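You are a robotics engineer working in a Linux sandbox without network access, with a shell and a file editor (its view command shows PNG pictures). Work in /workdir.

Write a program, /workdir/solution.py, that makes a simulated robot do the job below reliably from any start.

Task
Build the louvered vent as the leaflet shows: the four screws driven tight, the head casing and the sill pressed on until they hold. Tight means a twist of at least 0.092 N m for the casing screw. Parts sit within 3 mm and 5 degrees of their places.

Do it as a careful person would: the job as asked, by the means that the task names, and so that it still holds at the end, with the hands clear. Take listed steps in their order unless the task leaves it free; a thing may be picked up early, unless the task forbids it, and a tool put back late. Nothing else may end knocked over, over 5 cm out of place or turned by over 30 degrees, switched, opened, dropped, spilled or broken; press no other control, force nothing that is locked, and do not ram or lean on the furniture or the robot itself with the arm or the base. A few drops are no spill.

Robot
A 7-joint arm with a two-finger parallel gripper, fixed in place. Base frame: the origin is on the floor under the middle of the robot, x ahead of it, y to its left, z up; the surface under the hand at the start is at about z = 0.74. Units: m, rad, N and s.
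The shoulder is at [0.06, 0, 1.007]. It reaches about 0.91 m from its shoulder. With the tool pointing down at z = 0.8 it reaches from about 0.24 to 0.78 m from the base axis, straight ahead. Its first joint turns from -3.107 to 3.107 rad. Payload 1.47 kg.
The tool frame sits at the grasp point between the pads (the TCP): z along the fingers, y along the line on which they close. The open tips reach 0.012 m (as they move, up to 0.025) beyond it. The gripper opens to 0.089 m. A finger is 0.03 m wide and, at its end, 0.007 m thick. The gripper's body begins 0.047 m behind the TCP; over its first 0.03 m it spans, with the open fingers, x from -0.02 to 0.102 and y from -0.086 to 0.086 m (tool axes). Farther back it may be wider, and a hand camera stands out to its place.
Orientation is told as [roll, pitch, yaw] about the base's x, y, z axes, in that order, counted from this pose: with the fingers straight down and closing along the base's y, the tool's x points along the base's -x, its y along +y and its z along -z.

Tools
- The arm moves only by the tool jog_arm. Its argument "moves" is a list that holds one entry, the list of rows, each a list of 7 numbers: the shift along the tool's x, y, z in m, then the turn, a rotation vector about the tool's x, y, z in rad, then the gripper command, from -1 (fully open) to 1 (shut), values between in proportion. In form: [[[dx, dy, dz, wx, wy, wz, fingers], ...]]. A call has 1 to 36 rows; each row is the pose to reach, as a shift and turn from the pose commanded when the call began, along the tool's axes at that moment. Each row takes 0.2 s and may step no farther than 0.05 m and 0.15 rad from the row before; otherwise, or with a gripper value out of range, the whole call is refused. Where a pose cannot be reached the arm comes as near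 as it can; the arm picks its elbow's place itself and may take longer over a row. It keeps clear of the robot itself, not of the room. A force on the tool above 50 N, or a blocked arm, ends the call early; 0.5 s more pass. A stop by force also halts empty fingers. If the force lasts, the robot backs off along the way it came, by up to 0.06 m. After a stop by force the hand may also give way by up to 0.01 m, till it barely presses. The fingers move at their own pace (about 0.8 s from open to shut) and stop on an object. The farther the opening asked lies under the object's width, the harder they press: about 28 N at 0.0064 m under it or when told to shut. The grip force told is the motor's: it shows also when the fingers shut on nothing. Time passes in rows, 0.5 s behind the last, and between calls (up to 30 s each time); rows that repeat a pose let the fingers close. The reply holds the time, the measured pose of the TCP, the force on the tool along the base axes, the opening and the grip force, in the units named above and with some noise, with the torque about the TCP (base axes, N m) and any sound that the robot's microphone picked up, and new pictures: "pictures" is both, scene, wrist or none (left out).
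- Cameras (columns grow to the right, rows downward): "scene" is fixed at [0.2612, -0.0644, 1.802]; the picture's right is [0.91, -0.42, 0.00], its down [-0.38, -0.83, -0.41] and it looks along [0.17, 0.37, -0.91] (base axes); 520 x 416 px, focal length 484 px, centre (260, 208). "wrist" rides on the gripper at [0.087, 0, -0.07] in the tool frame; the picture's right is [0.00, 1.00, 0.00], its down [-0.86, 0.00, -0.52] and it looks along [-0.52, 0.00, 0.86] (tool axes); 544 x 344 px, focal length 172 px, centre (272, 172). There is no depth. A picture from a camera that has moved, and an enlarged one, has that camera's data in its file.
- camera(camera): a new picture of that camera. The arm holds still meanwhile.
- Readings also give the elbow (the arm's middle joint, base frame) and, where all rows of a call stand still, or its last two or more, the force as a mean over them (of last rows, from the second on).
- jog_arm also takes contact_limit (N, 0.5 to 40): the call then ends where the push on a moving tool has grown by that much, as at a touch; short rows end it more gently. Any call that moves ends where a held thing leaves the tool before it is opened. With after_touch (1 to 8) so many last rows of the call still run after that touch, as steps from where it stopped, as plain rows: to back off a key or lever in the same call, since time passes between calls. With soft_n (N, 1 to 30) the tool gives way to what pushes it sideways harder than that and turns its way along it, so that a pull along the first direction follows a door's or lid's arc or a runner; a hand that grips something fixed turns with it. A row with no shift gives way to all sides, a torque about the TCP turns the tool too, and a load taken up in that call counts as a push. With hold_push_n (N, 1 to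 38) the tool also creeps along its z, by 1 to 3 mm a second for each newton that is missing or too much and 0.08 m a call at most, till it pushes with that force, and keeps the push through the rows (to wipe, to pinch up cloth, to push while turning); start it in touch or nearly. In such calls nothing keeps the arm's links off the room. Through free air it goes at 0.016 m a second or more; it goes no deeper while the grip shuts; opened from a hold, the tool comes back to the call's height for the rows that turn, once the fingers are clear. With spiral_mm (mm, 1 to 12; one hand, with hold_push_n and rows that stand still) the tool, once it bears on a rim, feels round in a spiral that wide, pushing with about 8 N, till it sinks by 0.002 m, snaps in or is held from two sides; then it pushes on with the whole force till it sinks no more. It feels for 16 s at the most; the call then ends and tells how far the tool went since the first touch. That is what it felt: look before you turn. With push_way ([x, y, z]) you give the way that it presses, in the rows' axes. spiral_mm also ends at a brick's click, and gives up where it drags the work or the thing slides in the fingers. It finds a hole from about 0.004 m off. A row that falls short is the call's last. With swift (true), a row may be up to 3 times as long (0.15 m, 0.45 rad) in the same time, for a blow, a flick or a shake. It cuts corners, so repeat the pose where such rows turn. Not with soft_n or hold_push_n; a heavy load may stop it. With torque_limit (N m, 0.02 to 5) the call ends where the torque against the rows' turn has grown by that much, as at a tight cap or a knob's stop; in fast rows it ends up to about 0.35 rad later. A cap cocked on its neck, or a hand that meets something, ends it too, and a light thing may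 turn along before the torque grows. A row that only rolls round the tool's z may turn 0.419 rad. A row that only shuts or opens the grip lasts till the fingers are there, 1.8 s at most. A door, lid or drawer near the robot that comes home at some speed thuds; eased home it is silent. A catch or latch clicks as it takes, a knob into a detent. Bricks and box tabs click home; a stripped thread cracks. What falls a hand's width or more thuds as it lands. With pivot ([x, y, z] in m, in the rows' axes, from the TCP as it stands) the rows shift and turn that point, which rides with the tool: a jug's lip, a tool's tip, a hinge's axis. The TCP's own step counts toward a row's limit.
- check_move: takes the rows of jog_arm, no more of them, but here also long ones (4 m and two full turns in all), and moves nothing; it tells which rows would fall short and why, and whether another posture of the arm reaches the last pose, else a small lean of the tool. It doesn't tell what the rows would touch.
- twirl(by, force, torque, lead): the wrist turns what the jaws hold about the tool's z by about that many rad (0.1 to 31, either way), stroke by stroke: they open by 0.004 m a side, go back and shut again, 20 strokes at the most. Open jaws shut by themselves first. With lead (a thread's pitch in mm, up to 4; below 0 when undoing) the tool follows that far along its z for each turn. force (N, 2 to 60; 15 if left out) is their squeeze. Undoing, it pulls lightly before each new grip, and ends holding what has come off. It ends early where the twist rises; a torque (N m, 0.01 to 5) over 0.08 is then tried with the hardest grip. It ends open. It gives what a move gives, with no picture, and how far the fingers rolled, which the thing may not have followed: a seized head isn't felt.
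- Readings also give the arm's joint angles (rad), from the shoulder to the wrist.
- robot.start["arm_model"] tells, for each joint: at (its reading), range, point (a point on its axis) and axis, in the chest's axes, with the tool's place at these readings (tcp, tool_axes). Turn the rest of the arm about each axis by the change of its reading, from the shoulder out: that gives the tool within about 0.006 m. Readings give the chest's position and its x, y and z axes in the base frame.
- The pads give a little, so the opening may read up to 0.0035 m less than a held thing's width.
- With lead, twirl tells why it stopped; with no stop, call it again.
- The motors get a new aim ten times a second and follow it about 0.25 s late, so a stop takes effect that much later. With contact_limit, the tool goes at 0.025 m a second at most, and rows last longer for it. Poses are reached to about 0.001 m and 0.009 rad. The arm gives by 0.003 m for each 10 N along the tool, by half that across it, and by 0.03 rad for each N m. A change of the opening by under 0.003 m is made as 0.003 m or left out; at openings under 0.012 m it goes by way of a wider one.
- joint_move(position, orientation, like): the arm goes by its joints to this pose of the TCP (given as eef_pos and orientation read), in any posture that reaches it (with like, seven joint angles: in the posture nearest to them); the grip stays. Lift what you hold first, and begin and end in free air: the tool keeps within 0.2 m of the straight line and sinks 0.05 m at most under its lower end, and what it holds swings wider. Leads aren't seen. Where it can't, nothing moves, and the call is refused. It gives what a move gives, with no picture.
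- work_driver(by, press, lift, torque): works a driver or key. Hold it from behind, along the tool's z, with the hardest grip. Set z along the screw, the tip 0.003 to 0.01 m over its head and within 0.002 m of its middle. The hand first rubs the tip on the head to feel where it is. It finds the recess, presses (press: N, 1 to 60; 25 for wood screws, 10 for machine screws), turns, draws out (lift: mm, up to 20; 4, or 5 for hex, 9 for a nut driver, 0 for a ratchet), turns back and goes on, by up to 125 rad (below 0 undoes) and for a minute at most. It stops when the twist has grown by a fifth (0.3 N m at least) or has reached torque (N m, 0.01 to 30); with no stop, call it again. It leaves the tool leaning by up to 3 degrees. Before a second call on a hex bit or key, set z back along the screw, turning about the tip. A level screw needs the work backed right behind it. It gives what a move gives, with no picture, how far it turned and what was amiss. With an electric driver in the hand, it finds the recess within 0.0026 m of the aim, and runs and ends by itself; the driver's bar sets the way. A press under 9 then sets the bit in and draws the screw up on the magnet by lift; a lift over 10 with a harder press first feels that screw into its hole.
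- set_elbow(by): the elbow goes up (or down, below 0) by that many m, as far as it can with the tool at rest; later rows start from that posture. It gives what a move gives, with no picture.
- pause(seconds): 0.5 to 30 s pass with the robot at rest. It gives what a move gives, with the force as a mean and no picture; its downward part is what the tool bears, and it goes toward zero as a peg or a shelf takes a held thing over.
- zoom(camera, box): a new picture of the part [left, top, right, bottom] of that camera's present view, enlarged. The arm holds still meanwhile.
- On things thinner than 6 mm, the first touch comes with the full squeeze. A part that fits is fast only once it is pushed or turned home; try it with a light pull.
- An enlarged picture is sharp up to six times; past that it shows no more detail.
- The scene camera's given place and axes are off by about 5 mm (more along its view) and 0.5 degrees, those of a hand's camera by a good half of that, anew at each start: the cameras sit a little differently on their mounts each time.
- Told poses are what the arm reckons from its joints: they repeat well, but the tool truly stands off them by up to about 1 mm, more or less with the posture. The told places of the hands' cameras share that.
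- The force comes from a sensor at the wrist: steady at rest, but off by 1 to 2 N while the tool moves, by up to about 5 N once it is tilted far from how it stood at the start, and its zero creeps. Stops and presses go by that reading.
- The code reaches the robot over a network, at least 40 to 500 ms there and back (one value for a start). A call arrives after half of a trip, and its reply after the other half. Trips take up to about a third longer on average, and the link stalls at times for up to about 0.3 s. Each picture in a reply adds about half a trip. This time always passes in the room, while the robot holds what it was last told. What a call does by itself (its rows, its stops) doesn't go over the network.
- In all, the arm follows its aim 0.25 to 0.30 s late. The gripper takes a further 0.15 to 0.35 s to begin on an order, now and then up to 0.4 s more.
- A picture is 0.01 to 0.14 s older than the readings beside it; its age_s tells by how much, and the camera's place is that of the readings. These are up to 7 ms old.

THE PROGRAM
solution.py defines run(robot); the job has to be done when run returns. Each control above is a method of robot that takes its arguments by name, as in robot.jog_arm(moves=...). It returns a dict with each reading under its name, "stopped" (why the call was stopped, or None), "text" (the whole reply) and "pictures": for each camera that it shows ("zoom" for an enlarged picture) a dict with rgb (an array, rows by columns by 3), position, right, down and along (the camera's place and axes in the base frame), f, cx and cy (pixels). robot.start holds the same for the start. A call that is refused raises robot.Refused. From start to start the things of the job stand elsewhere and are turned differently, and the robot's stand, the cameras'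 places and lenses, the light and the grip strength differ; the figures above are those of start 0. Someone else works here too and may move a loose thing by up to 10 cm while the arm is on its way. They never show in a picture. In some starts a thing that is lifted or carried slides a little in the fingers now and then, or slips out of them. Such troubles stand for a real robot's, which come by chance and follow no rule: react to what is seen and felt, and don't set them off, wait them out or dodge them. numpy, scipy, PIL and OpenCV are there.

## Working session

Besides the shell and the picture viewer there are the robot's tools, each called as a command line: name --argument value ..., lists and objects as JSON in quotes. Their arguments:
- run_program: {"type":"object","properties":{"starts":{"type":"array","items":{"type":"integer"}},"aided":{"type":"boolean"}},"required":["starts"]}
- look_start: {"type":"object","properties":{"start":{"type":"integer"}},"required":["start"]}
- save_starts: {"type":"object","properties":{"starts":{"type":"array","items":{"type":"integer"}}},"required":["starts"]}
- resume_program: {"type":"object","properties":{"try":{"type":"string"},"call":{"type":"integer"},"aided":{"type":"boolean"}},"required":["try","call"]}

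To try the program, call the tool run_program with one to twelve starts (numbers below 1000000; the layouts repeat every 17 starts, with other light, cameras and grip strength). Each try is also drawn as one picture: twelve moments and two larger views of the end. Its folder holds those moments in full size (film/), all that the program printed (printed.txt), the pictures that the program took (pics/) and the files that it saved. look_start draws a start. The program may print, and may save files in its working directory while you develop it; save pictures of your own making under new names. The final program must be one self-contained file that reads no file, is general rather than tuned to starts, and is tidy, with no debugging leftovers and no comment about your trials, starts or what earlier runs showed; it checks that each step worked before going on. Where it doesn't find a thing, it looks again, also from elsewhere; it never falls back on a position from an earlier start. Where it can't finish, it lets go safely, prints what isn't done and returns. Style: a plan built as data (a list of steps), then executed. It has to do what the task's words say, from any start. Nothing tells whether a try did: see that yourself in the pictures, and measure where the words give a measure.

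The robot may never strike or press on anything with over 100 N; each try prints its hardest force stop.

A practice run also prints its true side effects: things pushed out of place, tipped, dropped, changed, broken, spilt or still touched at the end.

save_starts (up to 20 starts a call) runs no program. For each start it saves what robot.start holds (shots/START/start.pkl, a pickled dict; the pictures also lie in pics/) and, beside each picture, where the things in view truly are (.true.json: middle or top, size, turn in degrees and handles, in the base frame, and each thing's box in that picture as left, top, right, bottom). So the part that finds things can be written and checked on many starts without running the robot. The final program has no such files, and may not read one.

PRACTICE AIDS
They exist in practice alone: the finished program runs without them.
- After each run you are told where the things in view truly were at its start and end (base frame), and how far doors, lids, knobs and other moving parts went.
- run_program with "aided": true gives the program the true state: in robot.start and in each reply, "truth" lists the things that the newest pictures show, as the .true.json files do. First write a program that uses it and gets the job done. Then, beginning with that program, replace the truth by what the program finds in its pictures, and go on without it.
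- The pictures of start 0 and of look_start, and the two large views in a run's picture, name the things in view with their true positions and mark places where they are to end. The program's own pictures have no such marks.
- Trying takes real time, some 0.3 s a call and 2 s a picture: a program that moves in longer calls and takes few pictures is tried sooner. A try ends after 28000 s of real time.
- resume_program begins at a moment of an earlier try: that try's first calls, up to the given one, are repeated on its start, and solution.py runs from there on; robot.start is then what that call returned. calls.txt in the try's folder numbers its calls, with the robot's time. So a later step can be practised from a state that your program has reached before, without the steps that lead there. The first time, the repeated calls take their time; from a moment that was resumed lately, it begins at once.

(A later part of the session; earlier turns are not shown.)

```bash
cd /workdir/dev; ls; wc -l p*.py; cat ed.py; cat mk.py
```

```text
base0.py
cal0.npy
data.py
dbg.py
dv.sh
e1.py
e10.py
e11.py
e12.py
e13.py
e14.py
e15.py
e2.py
e3.py
e4.py
e5.py
e6.py
e7.py
e8.py
e9.py
e_.py
ed.py
fl.py
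kin.py
lg.py
lib.py
mk.py
o1.txt
o2.txt
off.py
p1_core.py
p2_parts.py
p3_vision.py
p4_old.txt
p4_room.py
p5_job.py
sh.py
sl.py
t1.py
t10.py
t11.py
t12.py
t13.py
t14.py
t15.py
t16.py
t17.py
t18.py
t19.py
t2.py
t20.py
t21.py
t22.py
t23.py
t24.py
t25.py
t26.py
t27.py
t28.py
t29.py
t3.py
t30.py
t31.py
t32.py
t33.py
t34.py
t35.py
t36.py
t37.py
t38.py
t39.py
t4.py
t40.py
t41.py
t42.py
t43.py
t44.py
t45.py
t46.py
t47.py
t48.py
t49.py
t5.py
t50.py
t51.py
t52.py
t53.py
t54.py
t55.py
t56.py
t57.py
t58.py
t6.py
t60.py
t61.py
t62.py
t63.py
t64.py
t65.py
t66.py
t67.py
t68.py
t7.py
t70.py
t71.py
t72.py
t73.py
t74.py
t75.py
t76.py
t77.py
t78.py
t79.py
t8.py
t9.py
t_bit.py
t_lean.py
t_seat.py
u.py
unused.py
v.sh
vv.sh
wrap.py
x111.py
x113.py
x_1.py
x_a.py
x_d.py
x_j.py
x_l.py
x_p.py
x_r.py
x_room.py
x_s.py
x_t.py
x_v.py
xq.py
   344 p1_core.py
   146 p2_parts.py
   419 p3_vision.py
   464 p4_room.py
  1069 p5_job.py
  2442 total
def sub(f,a,b):
    f={'1':'p1_core.py','2':'p2_parts.py','3':'p3_vision.py','4':'p4_room.py','5':'p5_job.py'}.get(str(f),f); f='/workdir/dev/'+f
    s=open(f).read(); assert s.count(a)==1,(f,s.count(a),a); open(f,'w').write(s.replace(a,b))
def between(f,a,b,new):
    f={'1':'p1_core.py','2':'p2_parts.py','3':'p3_vision.py','4':'p4_room.py','5':'p5_job.py'}.get(str(f),f); f='/workdir/dev/'+f
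    s=open(f).read(); assert s.count(a)==1,(f,s.count(a),a); i=s.index(a); k=s.index(b,i+1) if b else len(s); open(f,'w').write(s[:i]+new+s[k:])
"""mk.py [final] | [stop=STEP] [from=RUNDIR:STEP]"""
import sys,pickle,glob
src=''.join(open(f).read() for f in sorted(glob.glob('/workdir/dev/p[0-9]_*.py')))
a=dict((x.split('=',1)+[''])[:2] for x in sys.argv[1:])
if 'final' in a:
    import re; src=re.sub(r'(?m)^ *(note\(|LOG\.append\().*\n','',src)
else:
    src+=open('/workdir/dev/wrap.py').read()
    res=None
    if 'from' in a:
        d,what,*stp=a['from'].split(':'); d=glob.glob(f'/workdir/runs/{d}*')[0]
        n,state=pickle.load(open(d+'/log.pkl','rb'))[1][what]; res=pickle.dumps(((stp or [what])[0],n,state)); print('resume',d,'call',n)
    src+=f'STOP={a.get("stop")!r}\nRESUME={res!r}\n'
    if 'extra' in a: src+=open(a['extra']).read()
open('/workdir/solution.py','w').write(src); compile(src,'s','exec')
```

```bash
cd /workdir/dev; cat p5_job.py | sed -n 1,420p
```

```text
# ---------------------------------------------------------------- the job

# Where to look for loose parts, in the frame's axes; the nearest to a part's usual side comes first.
STATIONS = np.array([(0, -190, 0), (300, -150, 0), (380, 30, 0), (-330, -100, 0)]) * MM
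# The views that measure the frame: a place on it (mm), the camera's swing and slant (degrees), its distance (mm).
MEASURING_VIEWS = ((0, 0, 80, -10, 250), (-150, -40, 0, 0, 180), (-100, 0, 20, 30, 250), (0, 0, 0, 0, 170),
                   (100, 0, -20, 30, 250), (150, -40, 0, 0, 180), (0, 0, -80, -10, 250))
# For each loose part: the search's step and least score, and the picture's half width.
SEARCH = {CASING: (3 * MM, 0.35, 0.27), SILL: (3 * MM, 0.35, 0.22), HEAD: (3 * MM, 0.35, 0.22),
          SCREW: (MM, 0.24, 0.125)}
# For each bar: how high above its foot the fingertips stay, how high it may ride on its pegs before it is pressed,
# the places along it (mm) to take it, the best first, and the known things of its colour.
Bar = namedtuple("Bar", "depth rides offsets alike")
BARS = {CASING: Bar(MM, 2.5 * MM, (15, 25, 5, 40, 60), ("frame's casing",)),
        SILL: Bar(10 * MM, 4 * MM, (10, 20, 0, 35, -15, 50, -35, 65, -50, -65), ("frame's louver",)),
        HEAD: Bar(3 * MM, 4 * MM, (8, 0, 20, 35, -15, 50, -35), ("frame's casing",))}
# Grips on the driver that keep its bit in the camera's view: the lean (degrees), the height and the set-back (mm).
DRIVER_GRIPS = ((-30, 195, 0), (-40, 195, 0), (-20, 195, 0), (-50, 168, 8), (-60, 138, 5))
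DOWN_GROOVE = unit((-1, 0, -1))
# Offsets, in a slat's axes, at which it is tried in its grooves.
GROOVE_PROBES = np.array([(0, 0, 0), (0, 1.5, 0), (-2.5, 0, 0), (2.5, 0, 0), (0, -1.5, 0), (-5, 0, 0), (5, 0, 0)]) * MM
SCREW_LEAN = 55 * DEG
TIPPING = 55 * DEG
CORNER = 13 * MM
SWEEP_TILTS = ((0, 0), (15, 0), (30, 0), (40, 0), (50, 0), (0, 15), (0, -15), (20, 15), (20, -15))
SLAT_LYING = Pose((0, SLAT.height / 2, SLAT.width / 2), turn(X * np.pi / 2))
# A way to take a slat: the tool's pose in the slat's axes, and the opening, before and after the jaws shut.
Grip = namedtuple("Grip", "cost hand held gap width")


def usual_grips():
    """The ways to take a slat from the rack."""
    for (rank, lean), offset, level in product(enumerate((-20, 20, -10, 10, -30, 30, 40, 50)), (0, 25), (32, 38, 45)):
        hand = grasp((-offset * MM, 0, level * MM), (lean < 0) * np.pi, lean * DEG, SLAT.width)
        yield Grip(0.03 * rank + offset / 100 + (level - 32) / 25, hand, hand, SLAT.width + 9 * MM, SLAT.width)


def odd_grips():
    """The ways to take a slat that lies anyhow: by its edges, or by its faces, which the jaws may have to turn."""
    for offset, yaw, lean in product((0, 20, -20, 38, -38, 54, -54), (0, np.pi), (0, 20, -20, 40, -40, 60, -60)):
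        cost, edge = abs(offset) / 200 + abs(lean) / 200, -CORNER * np.sign(lean)
        for level, roll in product((34, 44), (0, 20, -20, 40, -40)):
            point = np.array([offset, 0, level - abs(lean) / 6]) * MM
            held, pinch = grasp(point, yaw, lean * DEG, SLAT.width, edge), Pose((0, 0, (level + 58) / 2 * MM))
            hand = pinch @ Pose(R=turn(X * roll * DEG)) @ pinch.inv() @ held
            yield Grip(cost + (level - 34) / 50 + abs(roll) / 80, hand, held, (16 + abs(roll) / 2) * MM, SLAT.width)
        for depth, roll in product((-4, 1), (0, 15, -15)):
            width, point = SLAT.height * np.cos(roll * DEG), np.array([offset, 0, depth - abs(roll) / 2]) * MM
            hand = SLAT_LYING.inv() @ grasp(point, yaw, lean * DEG, width, edge, roll * DEG)
            yield Grip(0.3 + cost + depth / 40 + abs(lean) / 200 + abs(roll) / 50, hand, hand, width + 9 * MM, width)


class Job(Worker):
    def __init__(self, robot):
        super().__init__(robot)
        self.tries = 0
        self.frame = self.rack = self.driver = self.driver_yaw = None
        self.sightings = []
        self.slots, self.grooves = list(range(9)), [*range(1, 9), 0]
        self.target = self.unpushed = self.unloaded = None
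        self.holes, self.heads, self.tight = {}, {}, set()
        self.groove_shift = 0.4 * MM

    # ---- getting to know the place

    def find_frame(self):
        scene = camera_of(self.arm.robot.start["pictures"]["scene"])
        model = self.arm.model
        yaw = model.outward(scene.p + scene.z * (TABLE - scene.p[2]) / scene.z[2])
        yaw += (0, 0.35, -0.35, 0.8, -0.8)[self.tries % 5]
        spot = self.on_table(model.shoulder) + 0.48 * heading(yaw)
        self.look_down(spot, 0.455, yaw, 8 * DEG)
        score, frame = self.eye.whole().search(FRAME.faces, spot, 0.5, 4 * MM)[0]
        if score < 0.3:
            raise Trouble("the frame is not in view")
        if frame.y @ (frame.p - model.shoulder) < 0:
            frame = frame @ Pose(R=turn(Z * np.pi))
        self.frame, self.sightings = frame, []
        self.look_down(frame @ (FRAME_HEIGHT * Z), 0.38)
        if self.sight_holes(14 * MM) < 3:
            raise Trouble("what looked like the frame has no screw holes")
        self.settle_frame()

    def sight_holes(self, reach):
        """Note where the frame's screw holes show from here. Tells how many did."""
        count = len(self.sightings)
        for hole in SCREW_HOLES - HOLE_SHADE * Z:
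            view = self.eye.look(self.frame @ hole)
            pixel = view.hole(self.frame @ hole, 4.2 * MM, reach) if view.shows(self.frame @ hole) else None
            if pixel is not None:
                self.sightings.append((view, hole, pixel))
        return len(self.sightings) - count

    def settle_frame(self):
        self.frame, miss = self.eye.calibrate(self.sightings, self.frame)
        self.table = self.frame.p[2]
        self.room.put("table", self.frame, (-2000, 2000, -2000, 2000, -500, 0))
        self.room.put("frame", self.frame, *FRAME_BOXES)
        self.room.put("leaflet", self.frame @ Pose((0, 98 * MM, 0), turn(-26.8 * DEG * X)), (-400, 190, 0, 60, 0, 300))
        self.room.put("leaflet's foot", self.frame, (-400, 190, 98, 500, 0, 10))
        return miss

    def find_driver(self):
        """Find the electric driver by the cross on its top, and the stand by the hand driver beside it."""
        spots = [self.frame @ (u * MM, v * MM, 0) for u, v in ((280, 100), (300, -50), (430, 100), (150, 150))]
        for spot in ([self.on_table(self.driver.p)] if self.driver else []) + spots:
            for _ in range(2):
                self.look_down(spot + 0.227 * Z, 0.26, slant=20 * DEG)
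                view = self.eye.look(spot + 0.227 * Z, 0.14)
                score, pose = view.search(DRIVER.faces, spot, 0.14, MM)[0]
                if score < 0.26:
                    break
                pose += DRIVER_FOOT * Z
                pose, share = self.eye.look(pose @ DRIVER.corners).fit(DRIVER, pose, STANDING, 4 * MM)
                if share > 0.6:
                    self.driver = pose
                    return self.place_stand(view)
                spot = self.on_table(pose.p)
        raise Trouble("the electric driver was not found")

    def place_stand(self, view):
        foot = self.on_table(self.driver.p)
        score, other = view.search(HAND_DRIVER_FACES, foot, 0.1, MM)[0]
        beside = other.p - foot
        if score > 0.3 and 0.06 < np.linalg.norm(beside) < 0.11:
            stand = Pose(foot, axes_from(Z, beside))
            self.room.put("stand", stand, (-55, 139, -35, 35, 0, 70))
            self.room.put("hand driver", other, (-18, 18, -18, 18, 0, 198))
        else:
            self.room.put("stand", Pose(foot, self.frame.R), (-55, 139, -90, 90, 0, 70))
            self.room.put("hand driver", Pose(foot, self.frame.R), (45, 100, -70, 70, 0, 198))
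        self.room.put("driver", self.driver, DRIVER_BOX)
        self.room.drop("unseen")

    def calibrate(self):
        """Learn how the camera and the joints truly sit from the frame's screw holes, seen from several sides."""
        yaw = self.arm.model.outward(self.frame.p)
        for u, v, swing, slant, distance in MEASURING_VIEWS:
            target = self.frame @ (u * MM, v * MM, FRAME_HEIGHT)
            self.look_down(target, distance * MM, yaw + swing * DEG, slant * DEG)
            self.sight_holes(10 * MM)
            miss = self.settle_frame()
        if len(self.sightings) < 16 or miss > 0.5 * MM:
            raise Trouble("the frame's holes could not be measured")

    def relocate_frame(self):
        """Measure the frame anew: it has some play in its fence."""
        self.sightings = []
        self.look_down(self.frame @ (FRAME_HEIGHT * Z), 0.24 + 0.04 * self.tries)
        if self.sight_holes(5 * MM) < 3:
            raise Trouble("the frame's holes are not in view")
        frame, miss = self.eye.locate(self.sightings, self.frame)
        note('   LOCATE',self.frame.local(frame.p)*1000,(frame.yaw-self.frame.yaw)/DEG,miss*1000)
        if miss > MM:
            raise Trouble("the frame's holes could not be measured")
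        self.frame = frame

    def find_rack(self):
        for station in np.roll(STATIONS, 1 - self.tries, 0)[:2]:
            spot = self.frame @ station
            self.look_down(spot, 0.42)
            score, pose = self.eye.look(spot, 0.26).search(RACK.faces, spot, 0.2, 3 * MM)[0]
            if score < 0.25:
                continue
            self.look_down(pose.p + 0.06 * Z, 0.3)
            view = self.eye.look(pose @ RACK.corners, 0.03)
            pose = view.search(RACK.faces, pose.p, 0.16, 2 * MM)[0][1]
            pose, share = view.fit(RACK, pose, FLAT, 6 * MM)
            if share > 0.3:
                self.rack = pose
                self.room.put("rack", pose, *RACK_BOXES)
                for slot in self.slots:
                    self.room.put(f"slat {slot}", self.slot_pose(slot), SLAT.box)
                return
        raise Trouble("the rack of slats was not found")

    # ---- loose parts

    def sight(self, part, spot, count):
        """Likely poses of a part on the free table round a spot, from where the camera is."""
        step, least, span = SEARCH[part]
        found = self.eye.look(spot, span).search(part.faces, spot, span, step, count, max(part.width, 0.03))
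        return [pose for score, pose in found
                if score > least and self.room.clearance(pose.p + 3 * MM * Z, skip=["table", "litter"]) > 0]

    def spots_for(self, part):
        """Places where a part was seen: earlier, and then in a survey of the table."""
        leads = self.leads[part]
        while leads:
            yield leads.pop(0)
        for station in STATIONS if part is CASING else np.roll(STATIONS, -1, 0):
            spot = self.frame @ station + ring(0.06, 3)[self.tries % 4]
            self.look_down(spot, 0.45)
            for tile in ring(0.175, 6 if part is SCREW else 0):
                for pose in self.sight(part, spot + tile, 4 if part is SCREW else 2):
                    if all(np.linalg.norm(pose.p - lead) > 0.02 for lead in leads):
                        leads.append(pose.p)
            while leads:
                yield leads.pop(0)

    def find_at(self, part, spot):
        """The pose of a part on the table round a spot, or None. What lies round it is noted in self.ground."""
        self.look_down(spot, 0.33)
        for pose in sorted(self.sight(part, spot, 3), key=lambda pose: np.linalg.norm(pose.p - spot) > 0.03):
            view = self.eye.look(pose @ part.corners, 0.01 + part.length / 40)
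            fits = [view.fit(part, pose @ flip, FLAT, 4 * MM + part.length / 40) for flip in part.flips[:2]]
            pose, share = max(fits, key=lambda fit: fit[1])
            if share > max(0.5 - 0.04 * self.tries, 0.3):
                self.note_ground(self.eye.look(pose.p, Ground.SPAN), pose.p, part, pose)
                return pose
        return None

    def find(self, part):
        self.ground = None
        for spot in self.spots_for(part):
            pose = self.find_at(part, spot)
            if pose:
                return pose
        raise Trouble(f"no {part.name} was found")

    def approach(self, part, pose, grip, gap):
        """Hover over a grip and look once more. Gives the part's pose and the grip as they are now."""
        self.leads[part].insert(0, self.on_table(pose.p))
        self.arm.set_gap(gap)
        self.travel(grip + 0.045 * Z)
        view = self.eye.look(pose @ part.corners)
        view.depth = self.room.depths(view, ("frame", "rack", "stand"))
        now, share = view.fit(part, pose, FLAT, 3 * MM)
        if share < 0.3:
            self.tried.append(grip)
            raise Trouble(f"the {part.name} is no longer seen where it was")
        return now, now @ pose.inv() @ grip

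    def best_seat(self, part, hold, places):
        """The best of some poses for a held part, which may be rolled a little for the arm's sake; or None."""
        options = [(abs(roll) * 4, place @ Pose(R=turn(X * roll)))
                   for place in places for roll in np.array([0, 3, -3, 5, -5, 8, -8]) * DEG]
        return best_of(options, lambda pose: self.merit(pose @ hold.inv(), part.width + 0.012, ["frame"]))

    def bar_grip(self, part, pose, places):
        """The best grip and opening for taking a casing or the sill across its width, or None."""
        def merit(option):
            worth = self.untried(option[0]) and self.merit(*option, ["table"])
            seat = worth > 0 and self.best_seat(part, option[0].inv() @ pose, places)
            return worth * (0.5 + 0.5 * self.merit(seat @ pose.inv() @ option[0], option[1], ["frame"])) if seat else 0

        bar, options = BARS[part], []
        for (rank, offset), side, (lean, high), slack in product(
                enumerate(bar.offsets), (1, -1), ((0, 0), (0, 4 * MM), (0.3, 0.3 * CORNER)), (0.016, 0.008)):
            grip = pose @ grasp((side * offset * MM, 0, bar.depth + high), (side < 0) * np.pi, lean, part.width)
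            options.append((0.1 * rank + 70 * high + 20 * (0.016 - slack), (grip, part.width + slack)))
        return best_of(options, merit)

    def find_bar(self, part, places):
        """The pose of a bar on the table. One that was lost may first have to be fetched and set on its foot."""
        spot = self.astray.pop(part, None)
        if spot is None:
            return self.find(part)
        pose = self.tries < 2 and self.find_at(part, spot)
        if pose and np.linalg.norm(pose.p - spot) < 0.08:
            self.astray[part] = spot
            return pose
        for _ in range(5):
            pose = self.find_astray(part, spot, BARS[part].alike, [place + PEG_HEIGHT * Z for place in places])
            if pose.p[2] < self.table + 4 * MM and abs(pose.x[2]) < 0.03 and pose.z[2] > 0.98:
                return Pose.flat(*self.on_table(pose.p), pose.yaw)
            self.fetch_bar(part, pose)
            spot = self.astray[part]
        raise Trouble(f"the {part.name} does not come to lie on its foot")

    def ground_in_front(self, part, pose, u=0):
        """Look at the table in front of the frame, as it will be once a part has been taken up."""
        front = self.frame @ (STATIONS[0] + u * X)
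        self.look_down(front, 0.33)
        self.note_ground(self.eye.look(front, Ground.SPAN), front, part, pose)
        return self.ground

    def fetch_bar(self, part, pose):
        """Take a bar however it lies and lay it in front of the frame. A toppled one is tipped toward its foot."""
        level = Pose(pose @ part.middle, axes_from(Z - pose.x * pose.x[2], pose.x))
        quarters = round(np.arctan2(-pose.z @ level.y, pose.z @ level.z) / (np.pi / 2))
        squared = Pose(R=turn(X * quarters * np.pi / 2)) @ Pose(-part.middle)
        tipped = Pose(R=turn(X * -np.sign(quarters) * TIPPING)) @ squared
        tipped -= (tipped @ part.corners)[:, 2].min() * Z
        held, top = level @ squared, part.half[2 - quarters % 2]
        gap, here, front = np.hypot(part.width, part.height) + 0.012, self.ground, self.ground_in_front(part, pose)
        beds = [(abs(u) + abs(v + 0.19) + abs(np.sin(yaw)) / 5, self.frame @ Pose.flat(u, v, 0, yaw) @ tipped)
                for u in (0, 0.04, -0.04) for v in np.linspace(-0.25, -0.13, 5) for yaw in np.arange(12) * np.pi / 6]
        beds = [(cost, bed) for cost, bed in beds
                if front.bears(bed @ part.bulk) and min(self.room_for(bed @ part.bulk, 0.02, ["table"])) > 0]

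        def bed_for(grip):
            return best_of(beds, lambda bed: self.merit(bed @ held.inv() @ grip, 2 * top + 0.01, ["table"]))

        def merit(grip):
            self.ground = here
            worth = self.untried(grip) and self.room_to_take(grip, gap)
            self.ground = front
            return worth if worth > 0 and bed_for(grip) else -1.0

        depths = (6 * MM, top) if quarters else (2 * top - 2 * MM, top, 6 * MM)
        options = [(abs(x) + 0.2 * rank, level @ grasp((x, 0, top - depth), side, 0, part.width))
                   for x in (0, 0.035, -0.035, 0.06, -0.06) for side in (0, np.pi) for rank, depth in enumerate(depths)]
        grip = best_of(options, merit)
        bed, self.ground = grip and bed_for(grip), here
        if grip is None:
            return self.drag_bar(part, pose)
        self.tried.append(grip)
        self.arm.set_gap(gap)
        with self.room.having("stray", pose, part.box):
            self.travel(grip - 0.04 * grip.z)
        self.feel(grip, 3)
        unloaded = self.arm.force
        if not self.shut_on(part, self.arm.tool.inv() @ held, gap / 2, gap / 2 - 0.01):
            self.rise(0.04)
            raise Trouble(f"the fingers missed the {part.name}")
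        self.draw_out(unloaded)
        self.source = bed, front
        self.put_back()
        self.tried.clear()

    def take_bar(self, part, places):
        """Take a casing or the sill; one that leaves the fingers no room is first slid aside."""
        for _ in range(4):
            pose = self.find_bar(part, places)
            choice = self.bar_grip(part, pose, places)
            if choice:
                self.pinch_bar(part, pose, *choice)
                return self.rise(0.06)
            self.slide_bar(part, pose, places)
        raise Trouble(f"the {part.name} does not come to lie where it can be taken")

    def slide_bar(self, part, pose, places):
        """Pinch a bar wherever the fingers have room, and slide it over the table to where it can be taken."""
        gap, body = part.width + 7 * MM, pose @ part.grid(6 * MM)
        options = [(abs(share) + 60 * high, pose @ grasp((share * part.length, 0, high), side, 0, part.width))
                   for share in np.linspace(-0.45, 0.45, 11) for side in (0, np.pi)
                   for high in np.linspace(BARS[part].depth, part.height - 2.5 * MM, 5)]
        grip = best_of(options, lambda grip: self.untried(grip) and self.merit(grip, gap, ["table"], 2 * MM))
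        if grip is None:
            return self.drag_bar(part, pose)
        least = np.minimum(self.room_for(body, 0), 0) - 2 * MM

        def merit(shift):
            for share in np.linspace(0.2, 1, 5):
                if (np.any(self.room_for(body + share * shift, 0) < least)
                        or self.merit(grip + share * shift, gap, ["table"]) <= 0):
                    return -1.0
            return self.stays_up(part, pose + shift) * (1.0 if self.bar_grip(part, pose + shift, places) else 0.1)

        options = [(far + abs(np.cos(swing)) / 50, far * heading(pose.yaw + swing))
                   for swing in np.arange(8) * np.pi / 4 for far in (0.015, 0.03, 0.06)]
        shift = self.choose(options, f"shift the {part.name}", merit)
        note("   SLIDE", self.frame.R.T @ shift * 1000, pose.local(grip.p) * 1000, merit(shift))
        self.pinch_bar(part, pose, grip, gap)
        self.feel(self.arm.aim + shift, 5)
        self.leads[part].insert(0, self.on_table(self.arm.tool @ self.hold.p))
        self.let_go(gap)
        self.rise(0.045)

    def stays_up(self, part, pose):
        """Whether the table bears a bar well round its middle."""
        return self.ground.bears(pose @ (part.middle + np.array(ring(1, 4)) * (0.03, 0.012, 0)))

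    def drag_bar(self, part, pose):
        """Slide a bar that leaves the fingers no room anywhere to where it lies more freely."""
        middle, normal = pose @ part.middle, max(*pose.R.T[1:], *-pose.R.T[1:], key=lambda axis: axis[2])
        top = middle + normal * np.max((pose @ part.corners - middle) @ normal)
        sides = middle + np.outer((-1, 1), (part.width / 2 + 8 * MM) * heading(pose.yaw + np.pi / 2))

        def freedom(shift):
            room = [min(self.room_for(sides + shift + share * part.length * pose.x, 0, ["table"])) / (6 * MM)
                    for share in np.linspace(-0.45, 0.45, 7)]
            return self.stays_up(part, pose + shift) * np.clip(room, 0.1, 1).mean()

        shifts = [(0, top, sign * far * heading(pose.yaw + swing)) for sign in (1, -1)
                  for far, swing in ((0.015, np.pi / 2), (0.025, np.pi / 2), (0.06, 0))]
        self.drag(part, pose, normal, shifts, freedom)

    def pinch_bar(self, part, pose, grip, gap):
        pose, grip = self.approach(part, pose, grip, gap)
        self.glide(grip + 0.035 * Z)
        if self.feel(grip) > 3 * MM or not self.shut_on(part, self.arm.tool.inv() @ pose, part.width, 3 * MM):
            self.tried.append(grip)
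            self.rise(0.05)
            raise Trouble(f"the fingers missed the {part.name}")
        self.hold.p[1] = 0
        self.leads[part].pop(0)
        self.astray.pop(part, None)

    def onto_pegs(self, goal):
        """Lower the held part toward a pose of the tool, feeling round for its pegs. Tells whether it is on them."""
        unloaded = self.arm.force[2]
        short = self.feel(goal - 2 * MM * Z, step=2.5 * MM) - 2 * MM
        while short > 2.5 * MM and self.arm.force[2] < unloaded + 7:
            self.arm.move(self.arm.aim - 1.5 * MM * Z)
            self.check_hold()
            short = self.arm.tool.p[2] - goal.p[2]
        if 2.5 * MM < short < PEG_HEIGHT + 2.5 * MM:
            self.arm.bear_down(10, 3, spiral_mm=4)
            self.check_hold()
            short = self.arm.tool.p[2] - goal.p[2]
            note("   SPIRAL", short * 1000, self.frame.R.T @ (self.arm.tool.p - goal.p) * 1000)
        return short <= BARS[self.part].rides or self.arm.heard("snap")

    def seat(self, places):
        """Set the held part onto its pegs, in one of the poses that are right for it, and let go."""
        part = self.part
        place = self.best_seat(part, self.hold, places)
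        if place is None:
            raise Trouble(f"no way to set down the {part.name}")
        self.travel(place @ self.hold.inv() + 0.04 * Z)
        self.arm.sounds.clear()
        for attempt, along in enumerate((0, 0, 4, -4)):
            if attempt == 1:
                outward = unit((place.p - self.frame.p) * (1, 1, 0))
                self.gauge(place + PEG_HEIGHT * Z + 7 * MM * place.x + 3 * MM * outward)
            goal = place @ self.hold.inv() + along * MM * place.x
```

```bash
cd /workdir/dev; cat p5_job.py | sed -n 420,800p
```

```text
            goal = place @ self.hold.inv() + along * MM * place.x
            self.glide(goal + (15 * MM if attempt else PEG_HEIGHT + SLIDE) * Z)
            if self.onto_pegs(goal):
                self.let_go(part.width + 0.012)
                return self.arm.ease_off(0.045)
            self.arm.ease_off(0.02)
        self.rise(0.03)
        raise Trouble(f"the {part.name} does not go onto its pegs")

    # ---- slats

    def slot_pose(self, slot):
        return self.rack @ Pose((0, RACK_SLOTS[slot], SLAT_FOOT))

    def slat_pose(self, groove, depth):
        """The pose of a slat whose lower edge is a depth into a groove."""
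        mouth = Pose((GROOVE_MOUTHS[groove], 0, FRAME_HEIGHT), axes_from(-DOWN_GROOVE, Y))
        return self.frame @ (mouth + depth * DOWN_GROOVE)

    def room_to_insert(self, grip, groove, depth):
        worth = 1.0
        for way in (depth, -0.045):
            if worth > 0:
                goal = self.slat_pose(groove, way) @ grip.held
                worth = min(worth, self.merit(goal, grip.width + 6 * MM, ["litter"], 2 * MM))
        return worth

    def target_for(self, grip):
        """The first empty groove to which a slat can be brought in a grip, and how deep; None if there is none."""
        targets = [(groove, depth) for groove in self.grooves for depth in (24 * MM, 18 * MM)]
        return next((target for target in targets if self.room_to_insert(grip, *target) > 0.3), None)

    def grip_slat(self, pose, grip):
        """Shut the fingers on a slat, from a little way off."""
        goal = pose @ grip.hand
        if self.feel(goal) < 4 * MM:
            hold = self.arm.tool.inv() @ goal @ grip.held.inv()
            if self.shut_on(SLAT, hold, 0.975 * grip.width, 0.075 * grip.width + 2 * MM):
                self.hold.p[1] -= (self.hold @ SLAT.middle)[1]
                return True
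        return False

    def take_slat(self):
        slot, groove = self.slots[0], self.grooves[0]
        self.target = groove, 24 * MM if 0 < groove < 8 else 18 * MM

        def merit(option):
            pose, grip = option
            worth = min(self.merit(pose @ grip.hand, grip.gap, [f"slat {slot}"], 1.5 * MM),
                        self.room_to_insert(grip, *self.target))
            return worth > 0 and worth * self.nearness(pose @ grip.hand, self.slat_pose(*self.target) @ grip.hand)

        options = [(grip.cost, (self.slot_pose(slot) @ flip, grip))
                   for grip in usual_grips() for flip in SLAT.flips[:2]]
        pose, grip = self.choose(options, "take a slat", merit)
        self.arm.set_gap(grip.gap)
        self.travel(pose @ grip.hand + 0.045 * Z)
        self.glide(pose @ grip.hand + 0.03 * Z)
        taken = self.grip_slat(pose, grip)
        self.room.drop(f"slat {self.slots.pop(0)}")
        self.rise(0.082)
        if not taken:
            self.astray[SLAT] = self.on_table(pose.p)
            raise Trouble("the fingers missed the slat")

    def retrieve_slat(self):
        """Find a slat that went astray and take it up, unless it sits in a pair of grooves."""
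        slots = {slot: self.slot_pose(slot) for slot in range(9) if slot not in self.slots}
        grooves = [self.slat_pose(groove, depth) for groove in self.grooves for depth in (0.03, GROOVE_LENGTH)]
        for _ in range(4):
            found = self.find_astray(SLAT, self.astray[SLAT], ("slat", "frame's louver"), [*slots.values(), *grooves])
            for slot, pose in slots.items():
                if np.all(np.abs(pose.local(found @ SLAT.bulk) - SLAT.middle) < SLAT.half + 0.01) and self.tries % 3:
                    self.slots.insert(0, slot)
                    return self.take_slat()
            for groove in self.grooves:
                spread = np.abs(self.slat_pose(groove, 0).local(found @ SLAT.bulk))
                if np.all(spread < (0.069, 0.0065, 0.07)) and self.tries % 3:
                    self.unpushed = groove
                    return None
            if len(self.tried) < 2 and self.take_stray_slat(found):
                return None
            self.tried.clear()
            self.drag_slat(found if found.y[2] > 0 else found @ SLAT.flips[1])
        raise Trouble("the slat does not come to lie where it can be taken")

    def take_stray_slat(self, found):
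        """Take a slat as it lies, if possible so that it can be put in at once. Tells whether there was a way."""
        def merit(option):
            pose, grip = option
            worth = self.untried(pose @ grip.hand) and self.room_to_take(pose @ grip.hand, grip.gap)
            return worth > 0 and worth * (1 if self.target_for(grip) else 0.4)

        options = [(grip.cost / 2, (found @ flip, grip)) for grip in odd_grips() for flip in SLAT.flips]
        with self.room.having("stray", found, SLAT.box):
            choice = best_of(options, merit)
            if choice is None:
                return False
            pose, grip = choice
            self.target, goal = self.target_for(grip), pose @ grip.hand
            note("   GRIP", grip.cost, grip.gap, self.frame.R.T @ goal.z, grip.hand.p * 1000, self.target)
            self.arm.set_gap(grip.gap)
            self.travel(goal - 0.04 * goal.z)
        unloaded = self.arm.force
        self.tried.append(goal)
        if not self.grip_slat(pose, grip):
            self.glide(goal - 0.04 * goal.z)
            raise Trouble("the fingers missed the slat")
        self.draw_out(unloaded)
        self.tried.clear()
        return True

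    def drag_slat(self, pose):
        """Slide a slat to where it lies more freely."""
        sides = pose @ (np.array([(x, 0, z) for x in range(-50, 51, 25) for z in (-9, 67)]) * MM)

        def freedom(shift):
            return np.mean([np.clip(min(self.room_for(side[None] + shift, 0, ["table"])) / 0.01, 0.1, 1)
                            for side in sides])

        shifts = [(0.1 * (0.3 - back), pose @ (SLAT.middle + SLAT.half * (Y - back * way)), far * pose.R @ way)
                  for way, far, back in product((X, -X, Z, -Z), (0.03, 0.055, 0.085), (0, 0.3))]
        self.drag(SLAT, pose, pose.y, shifts, freedom)

    def lay_slat_aside(self):
        """Lay the held slat flat on the rack, or across the slats in it, with an edge standing out for a new grip."""
        across = len(self.slots) > 4
        bed = RACK_SLOTS[self.slots] if across else np.delete(RACK_SLOTS, self.slots)
        level, rim = (SLAT_FOOT + SLAT.height, 0.04) if across else (RACK_HEIGHT, 0.055)
        options = []
        for side, quarter, flip, share in product((1, -1), (1, 3), SLAT.flips[:2], (0, 0.3, 0.5, 0.7, 1)):
            middle = self.rack @ (side * rim * (share == 0), bed.mean(), level)
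            flat = Pose(R=turn(Z * (self.rack.yaw + quarter * np.pi / 2))) @ SLAT_LYING @ flip
            pose = Pose(R=turn(share * turn_between((flat @ self.hold.inv()).z, -Z))) @ flat
            pose += middle - (pose @ SLAT.corners)[:, 2].min() * Z
            options.append((share - np.linalg.norm(middle - self.frame.p), pose))
        gap = self.grip_gap + 0.012
        pose = self.choose(options, "lay the slat down",
                           lambda pose: self.merit(pose @ self.hold.inv() + 3 * MM * Z, gap, ["litter"], 2 * MM))
        self.lay_down(pose, gap)
        self.astray[SLAT] = self.on_table(pose @ SLAT.middle)

    def insert_slat(self):
        """Feel the held slat into its grooves. Each miss may turn it in the fingers, so only a few are risked."""
        groove, depth = self.target
        self.travel(self.slat_pose(groove, -0.045) @ self.hold.inv())
        for offset in GROOVE_PROBES + self.groove_shift * Y:
            hand = Pose(offset) @ self.hold.inv()
            self.glide(self.slat_pose(groove, -SLIDE) @ hand)
            if self.feel(self.slat_pose(groove, depth) @ hand) < min(9 * MM, depth - 0.012):
                if SLAT not in self.astray:
                    self.groove_shift = np.clip(offset[1], -1.1 * MM, 1.9 * MM)
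                by_edges, self.unpushed = self.grip_gap > 0.03, groove
                self.let_go(self.grip_gap + 6 * MM)
                return self.glide(self.arm.aim - 0.035 * (self.arm.aim.z if by_edges else self.frame.R @ DOWN_GROOVE))
        self.glide(self.slat_pose(groove, -0.045) @ hand)
        self.target = None
        raise Trouble("the slat does not go into its grooves")

    def push_slat(self, groove, offset):
        """Push a slat down its grooves with shut fingers. Tells how far short of home it ended."""
        home = self.slat_pose(groove, GROOVE_LENGTH)
        options = []
        for (rank, lean), roll in product(enumerate(np.array([20, -20, 30, -30, 40, -40]) * DEG), (23, 35)):
            side = np.sign(lean)
            hand = grasp((offset, 0, SLAT.height), (lean < 0) * np.pi, lean, 0, -side * CORNER, -side * roll * DEG)
            options.append((0.05 * rank + (roll - 23) / 40, home @ hand))
        goal = self.choose(options, "push the slat",
                           lambda pose: min(self.merit(pose + out * home.z, MM, ["frame"]) for out in (0, 0.055)))
        self.arm.set_gap(0)
        self.travel(goal + 0.055 * home.z)
        short = self.feel(goal - 5 * MM * home.z, 6) - 5 * MM
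        self.glide(goal + 0.055 * home.z)
        return short

    def fit_slat(self):
        if self.unpushed is None and self.part is not SLAT:
            if SLAT in self.astray:
                self.retrieve_slat()
            else:
                self.take_slat()
        if self.part is SLAT and self.target is None:
            self.lay_slat_aside()
            self.retrieve_slat()
        if self.part is SLAT:
            if self.target is None:
                raise Trouble("the slat cannot be put in as it is held")
            self.insert_slat()
        groove = self.unpushed
        shorts = [self.push_slat(groove, 0)]
        if shorts[0] > 3 * MM:
            shorts = [self.push_slat(groove, offset) for offset in (0.035, -0.035, 0)]
        self.unpushed, home = None, self.slat_pose(groove, GROOVE_LENGTH)
        if np.abs(shorts).max() > 3 * MM:
            self.astray[SLAT] = self.on_table(home @ SLAT.middle)
            raise Trouble("the slat is not home in its grooves")
        self.astray.pop(SLAT, None)
        self.grooves.remove(groove)
        self.room.put(f"frame's louver {groove}", home, SLAT.box)

    # ---- casings

    def fit_casing(self, v):
        places = [self.frame @ Pose.flat(0, v * MM, FRAME_HEIGHT, yaw) for yaw in (0, np.pi)]
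        if self.part is not CASING:
            self.take_bar(CASING, places)
        self.seat(places)
        self.room.put(f"frame's casing {v}", self.frame, (-144, 144, v - 16, v + 16, 50, 63))

    def check_casing(self, v):
        """Measure a casing's two screw holes, which have to lie over the frame's."""
        for screw in np.flatnonzero(SCREW_HOLES[:, 1] * v > 0):
            place = self.frame @ (SCREW_HOLES[screw] + CASING.height * Z)
            self.look_down(place, 0.2, slant=0.15 * (self.tries % 4))
            view = self.eye.look(place)
            pixel = view.hole(place, 5.4 * MM, 4 * MM)
            if pixel is None or np.linalg.norm(view.at_height(pixel, place[2]) - place) > 3 * MM:
                raise Trouble("the casing's hole is not over the frame's")
            self.holes[screw] = view.at_height(pixel, place[2])

    # ---- screws

    @staticmethod
    def screw_grip(pose):
        """The grip on a screw's head that leaves its shank free."""
        return grasp(pose.p, pose.yaw, SCREW_LEAN, SCREW.width, -CORNER)

    def pinch_screw(self, pose, grip, gap, leeway, skew=0.0):
        """Take a screw off the table. The jaws turn one that lies askew between them."""
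        note('   PINCH', gap, skew / DEG, np.degrees(np.arccos(-grip.z[2])))
        pose, grip = self.approach(SCREW, pose, grip, gap)
        self.glide(grip + 10 * MM * Z)
        short = self.feel(grip - 3 * MM * Z, 2, 2 * MM) - 3 * MM
        self.arm.move(self.arm.aim + MM * Z)
        hold = self.arm.tool.inv() @ (Pose(pose.p + short * Z, turn(Z * skew) @ pose.R))
        if short > 3.5 * MM or not self.shut_on(SCREW, hold, SCREW.width, leeway):
            self.tried.append(grip)
            self.rise(0.04)
            raise Trouble("the fingers missed the screw")
        self.hold.p[1] = 0
        self.leads[SCREW].pop(0)
        self.rise(0.01)

    def head_merit(self, pose, gap=0.02):
        return self.untried(self.screw_grip(pose)) and self.merit(self.screw_grip(pose), gap, ["table"])

    def any_screw_grip(self, pose):
        """The best grip, opening and skew for taking a screw as it lies, or None."""
        options = []
        for skew, way, lean, slack in product((0, 25, -25), (0, 180), (0, 20, -20, 40, 48, 55), (11, 6)):
            across = abs(np.sin(skew * DEG))
            point, gap = pose @ (0.0115 * across * X), SCREW.width + slack * MM + 0.02 * across
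            for edge in [-CORNER * np.sign(lean)] if lean else [0, -0.01, 0.01]:
                grip = grasp(point, pose.yaw + (skew + way) * DEG, lean * DEG, SCREW.width, edge)
                cost = 0.7 * across + abs(lean) / 250 + 5 * abs(edge) + 0.02 * (11 - slack)
                options.append((cost, (grip, gap, skew * DEG)))
        return best_of(options, lambda option: self.untried(option[0]) and self.merit(*option[:2], ["table"]))

    def take_screw(self):
        """Take a screw by its head; one that lies awkwardly is first shifted to where there is room."""
        for _ in range(6):
            pose = self.find(SCREW)
            for gap in (0.02, 0.015):
                if self.head_merit(pose, gap) > 0.3:
                    return self.pinch_screw(pose, self.screw_grip(pose), gap, 2.5 * MM)
            choice = self.any_screw_grip(pose)
            if choice is None:
                self.sweep_screw(pose)
            else:
                self.shift_screw(pose, *choice)
        raise Trouble("the screw does not come to lie where it can be taken")

    def room_to_lie(self, pose):
        """The merit of a pose on the table for a screw."""
        if not self.ground.bears(pose @ (2 * SCREW.bulk)):
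            return -1.0
        return min(self.ground.clearance(pose @ SCREW.bulk, 0.008),
                   self.room.clearance(pose @ SCREW.bulk, 0.008, ["table", "litter"])) / 0.015

    def bed_for_screw(self, held, hold, gap):
        """A pose on the ground in view where a screw can be laid down and then be taken by its head, or None."""
        def merit(pose):
            worth = self.room_to_lie(pose)
            if worth > 0:
                worth = min(worth, self.merit(pose @ hold.inv(), gap, ["table"]))
            return min(worth, 2 * self.head_merit(pose) - 1.1) if worth > 0 else worth

        middle, options = self.on_table(self.ground.middle), []
        for dx, dy, yaw in product(*[np.linspace(-0.12, 0.12, 9)] * 2, np.arange(-6, 6) * np.pi / 6):
            pose = Pose.flat(*(middle + (dx, dy, 0)), held.yaw + yaw)
            options.append((3 * np.hypot(dx, dy) + abs(yaw) / 20, pose))
        return best_of(options, merit)

    def shift_screw(self, pose, grip, gap, skew):
        """Take a screw as it lies and lay it down better: close by, or else in front of the frame."""
        held, here = Pose(pose.p, turn(Z * skew) @ pose.R), self.ground
        bed = self.bed_for_screw(held, grip.inv() @ held, gap)
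        if bed is None:
            self.ground_in_front(SCREW, pose, 0.1)
            bed = self.bed_for_screw(held, grip.inv() @ held, gap)
        if bed is None:
            self.ground = here
            return self.sweep_screw(pose)
        there, self.ground = self.ground, here
        self.pinch_screw(pose, grip, gap, 6 * MM, skew)
        self.ground = there
        self.lay_down(bed, min(gap, self.grip_gap + 0.008))
        self.leads[SCREW].insert(0, bed.p)

    def sweeps(self, pose):
        """Ways to push a screw with an edge of the shut fingers.

        Each is (cost, (the tool's first pose, its shift, the screw's shift)); a glancing push moves the screw less.
        """
        tips, hand = upright(rectangle(-15, 15, -7, 7), finger_reach(0) / MM), hand_spheres(0)
        middle, body = self.on_table(pose @ SCREW.middle), pose @ SCREW.corners[::3]
        for swing, side, (tilt, roll), aside in product(range(24), range(4), SWEEP_TILTS, (0, 0.5, -0.5, 1, -1)):
            way = heading(self.frame.yaw + swing * 15 * DEG)
            left = np.cross(Z, way)
            R = turn((tilt * left + roll * way) * DEG) @ axes_from(-Z, turn(Z * side * np.pi / 2) @ way)
            corners = tips @ R.T
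            half = np.ptp(corners @ left) / 2
            span = ((body - middle) @ left * np.sign(aside)).max() + half - 4 * MM
            through = Pose(middle + aside * span * left - corners.mean(0) * (1, 1, 0) - corners[:, 2].min() * Z, R)
            backs = np.arange(-10, 60, 2) * MM
            spheres = through @ hand[hand[:, 2] > 0, :3] - backs[:, None, None] * way
            apart = (np.linalg.norm(spheres[:, :, None] - body, axis=-1) - hand[hand[:, 2] > 0, 3:]).min((1, 2))
            if apart.min() < -2 * MM:
                back = backs[apart < 2 * MM].max() + 2 * MM
                for far in (0.12, 0.08, 0.05, 0.03):
                    moved = far * way * (abs(aside) * span < half - 3 * MM)
                    cost = (tilt + abs(roll)) / 100 + 0.6 * abs(aside) + 0.3 * (side % 2 == 0) + 0.3 * (far < 0.04)
                    yield cost - 2 * moved @ unit(self.frame @ STATIONS[0] - middle), (
                        through - back * way, far * way, tuple(moved))

    def sweep_screw(self, pose):
        """Push a screw to where it can be taken, or at least to where it has more room."""
        @cache
        def prospect(moved):
            choice = self.any_screw_grip(pose + moved)
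            if choice:
                return 0.7 + 0.3 * self.merit(*choice[:2], ["table"])
            return np.clip(10 * self.room.clearance((pose + moved) @ SCREW.bulk, 0, ["table", "litter"]), 0.2, 0.4)

        def merit(option):
            start, shift, moved = option
            worth = self.untried(start) and self.room_to_lie(pose + shift)
            for share in np.linspace(0, 1, 7):
                if worth > 0:
                    worth = min(worth, self.merit(start + share * shift, MM, ["table"], 6 * MM))
            return worth > 0 and worth ** 0.25 * prospect(moved) * (1 if any(moved) else 0.6)

        start, shift, _ = self.choose(self.sweeps(pose), "take or shift the screw", merit)
        note("   SWEEP", self.frame.R.T @ shift * 1000, self.frame.R.T @ start.z, merit((start, shift, _)))
        self.tried.append(start)
        self.arm.set_gap(0)
        self.travel(start + 0.015 * Z)
        self.feel(start - 3 * MM * Z, 2, 2 * MM)
        self.arm.move(self.arm.aim + MM * Z)
        self.feel(self.arm.aim + shift, 5)
        self.leads[SCREW].insert(0, self.on_table(self.arm.tool @ (finger_reach(0) * Z) + 0.02 * unit(shift)))
        self.rise(0.03)

    def insert_screw(self, screw):
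        """Lower the held screw into a hole, feeling round for it, and let go."""
        hole = self.holes[screw]

        def tool_for(upright):
            return upright @ (self.hold @ SCREW_TIP).inv()

        def merit(upright):
            tool = tool_for(upright)
            return min(self.merit(pose, 0.02, ["frame"]) for pose in (tool, tool + 0.025 * Z, tool - 0.04 * tool.z))

        options = [(abs(swing) / 10, Pose(hole, axes_from(heading(self.arm.model.outward(hole) + swing), -Z)))
                   for swing in np.arange(-6, 6) * np.pi / 6]
        upright = self.choose(options, "stand the screw", merit)
        self.travel(tool_for(upright) + 0.025 * Z)
        grid = sorted(product(range(-3, 4), range(-1, 2)), key=lambda cell: np.hypot(cell[0], 1.7 * cell[1]))
        for along, across in grid:
            goal = tool_for(upright) + 1.2 * MM * (along * upright.z + across * upright.y)
```

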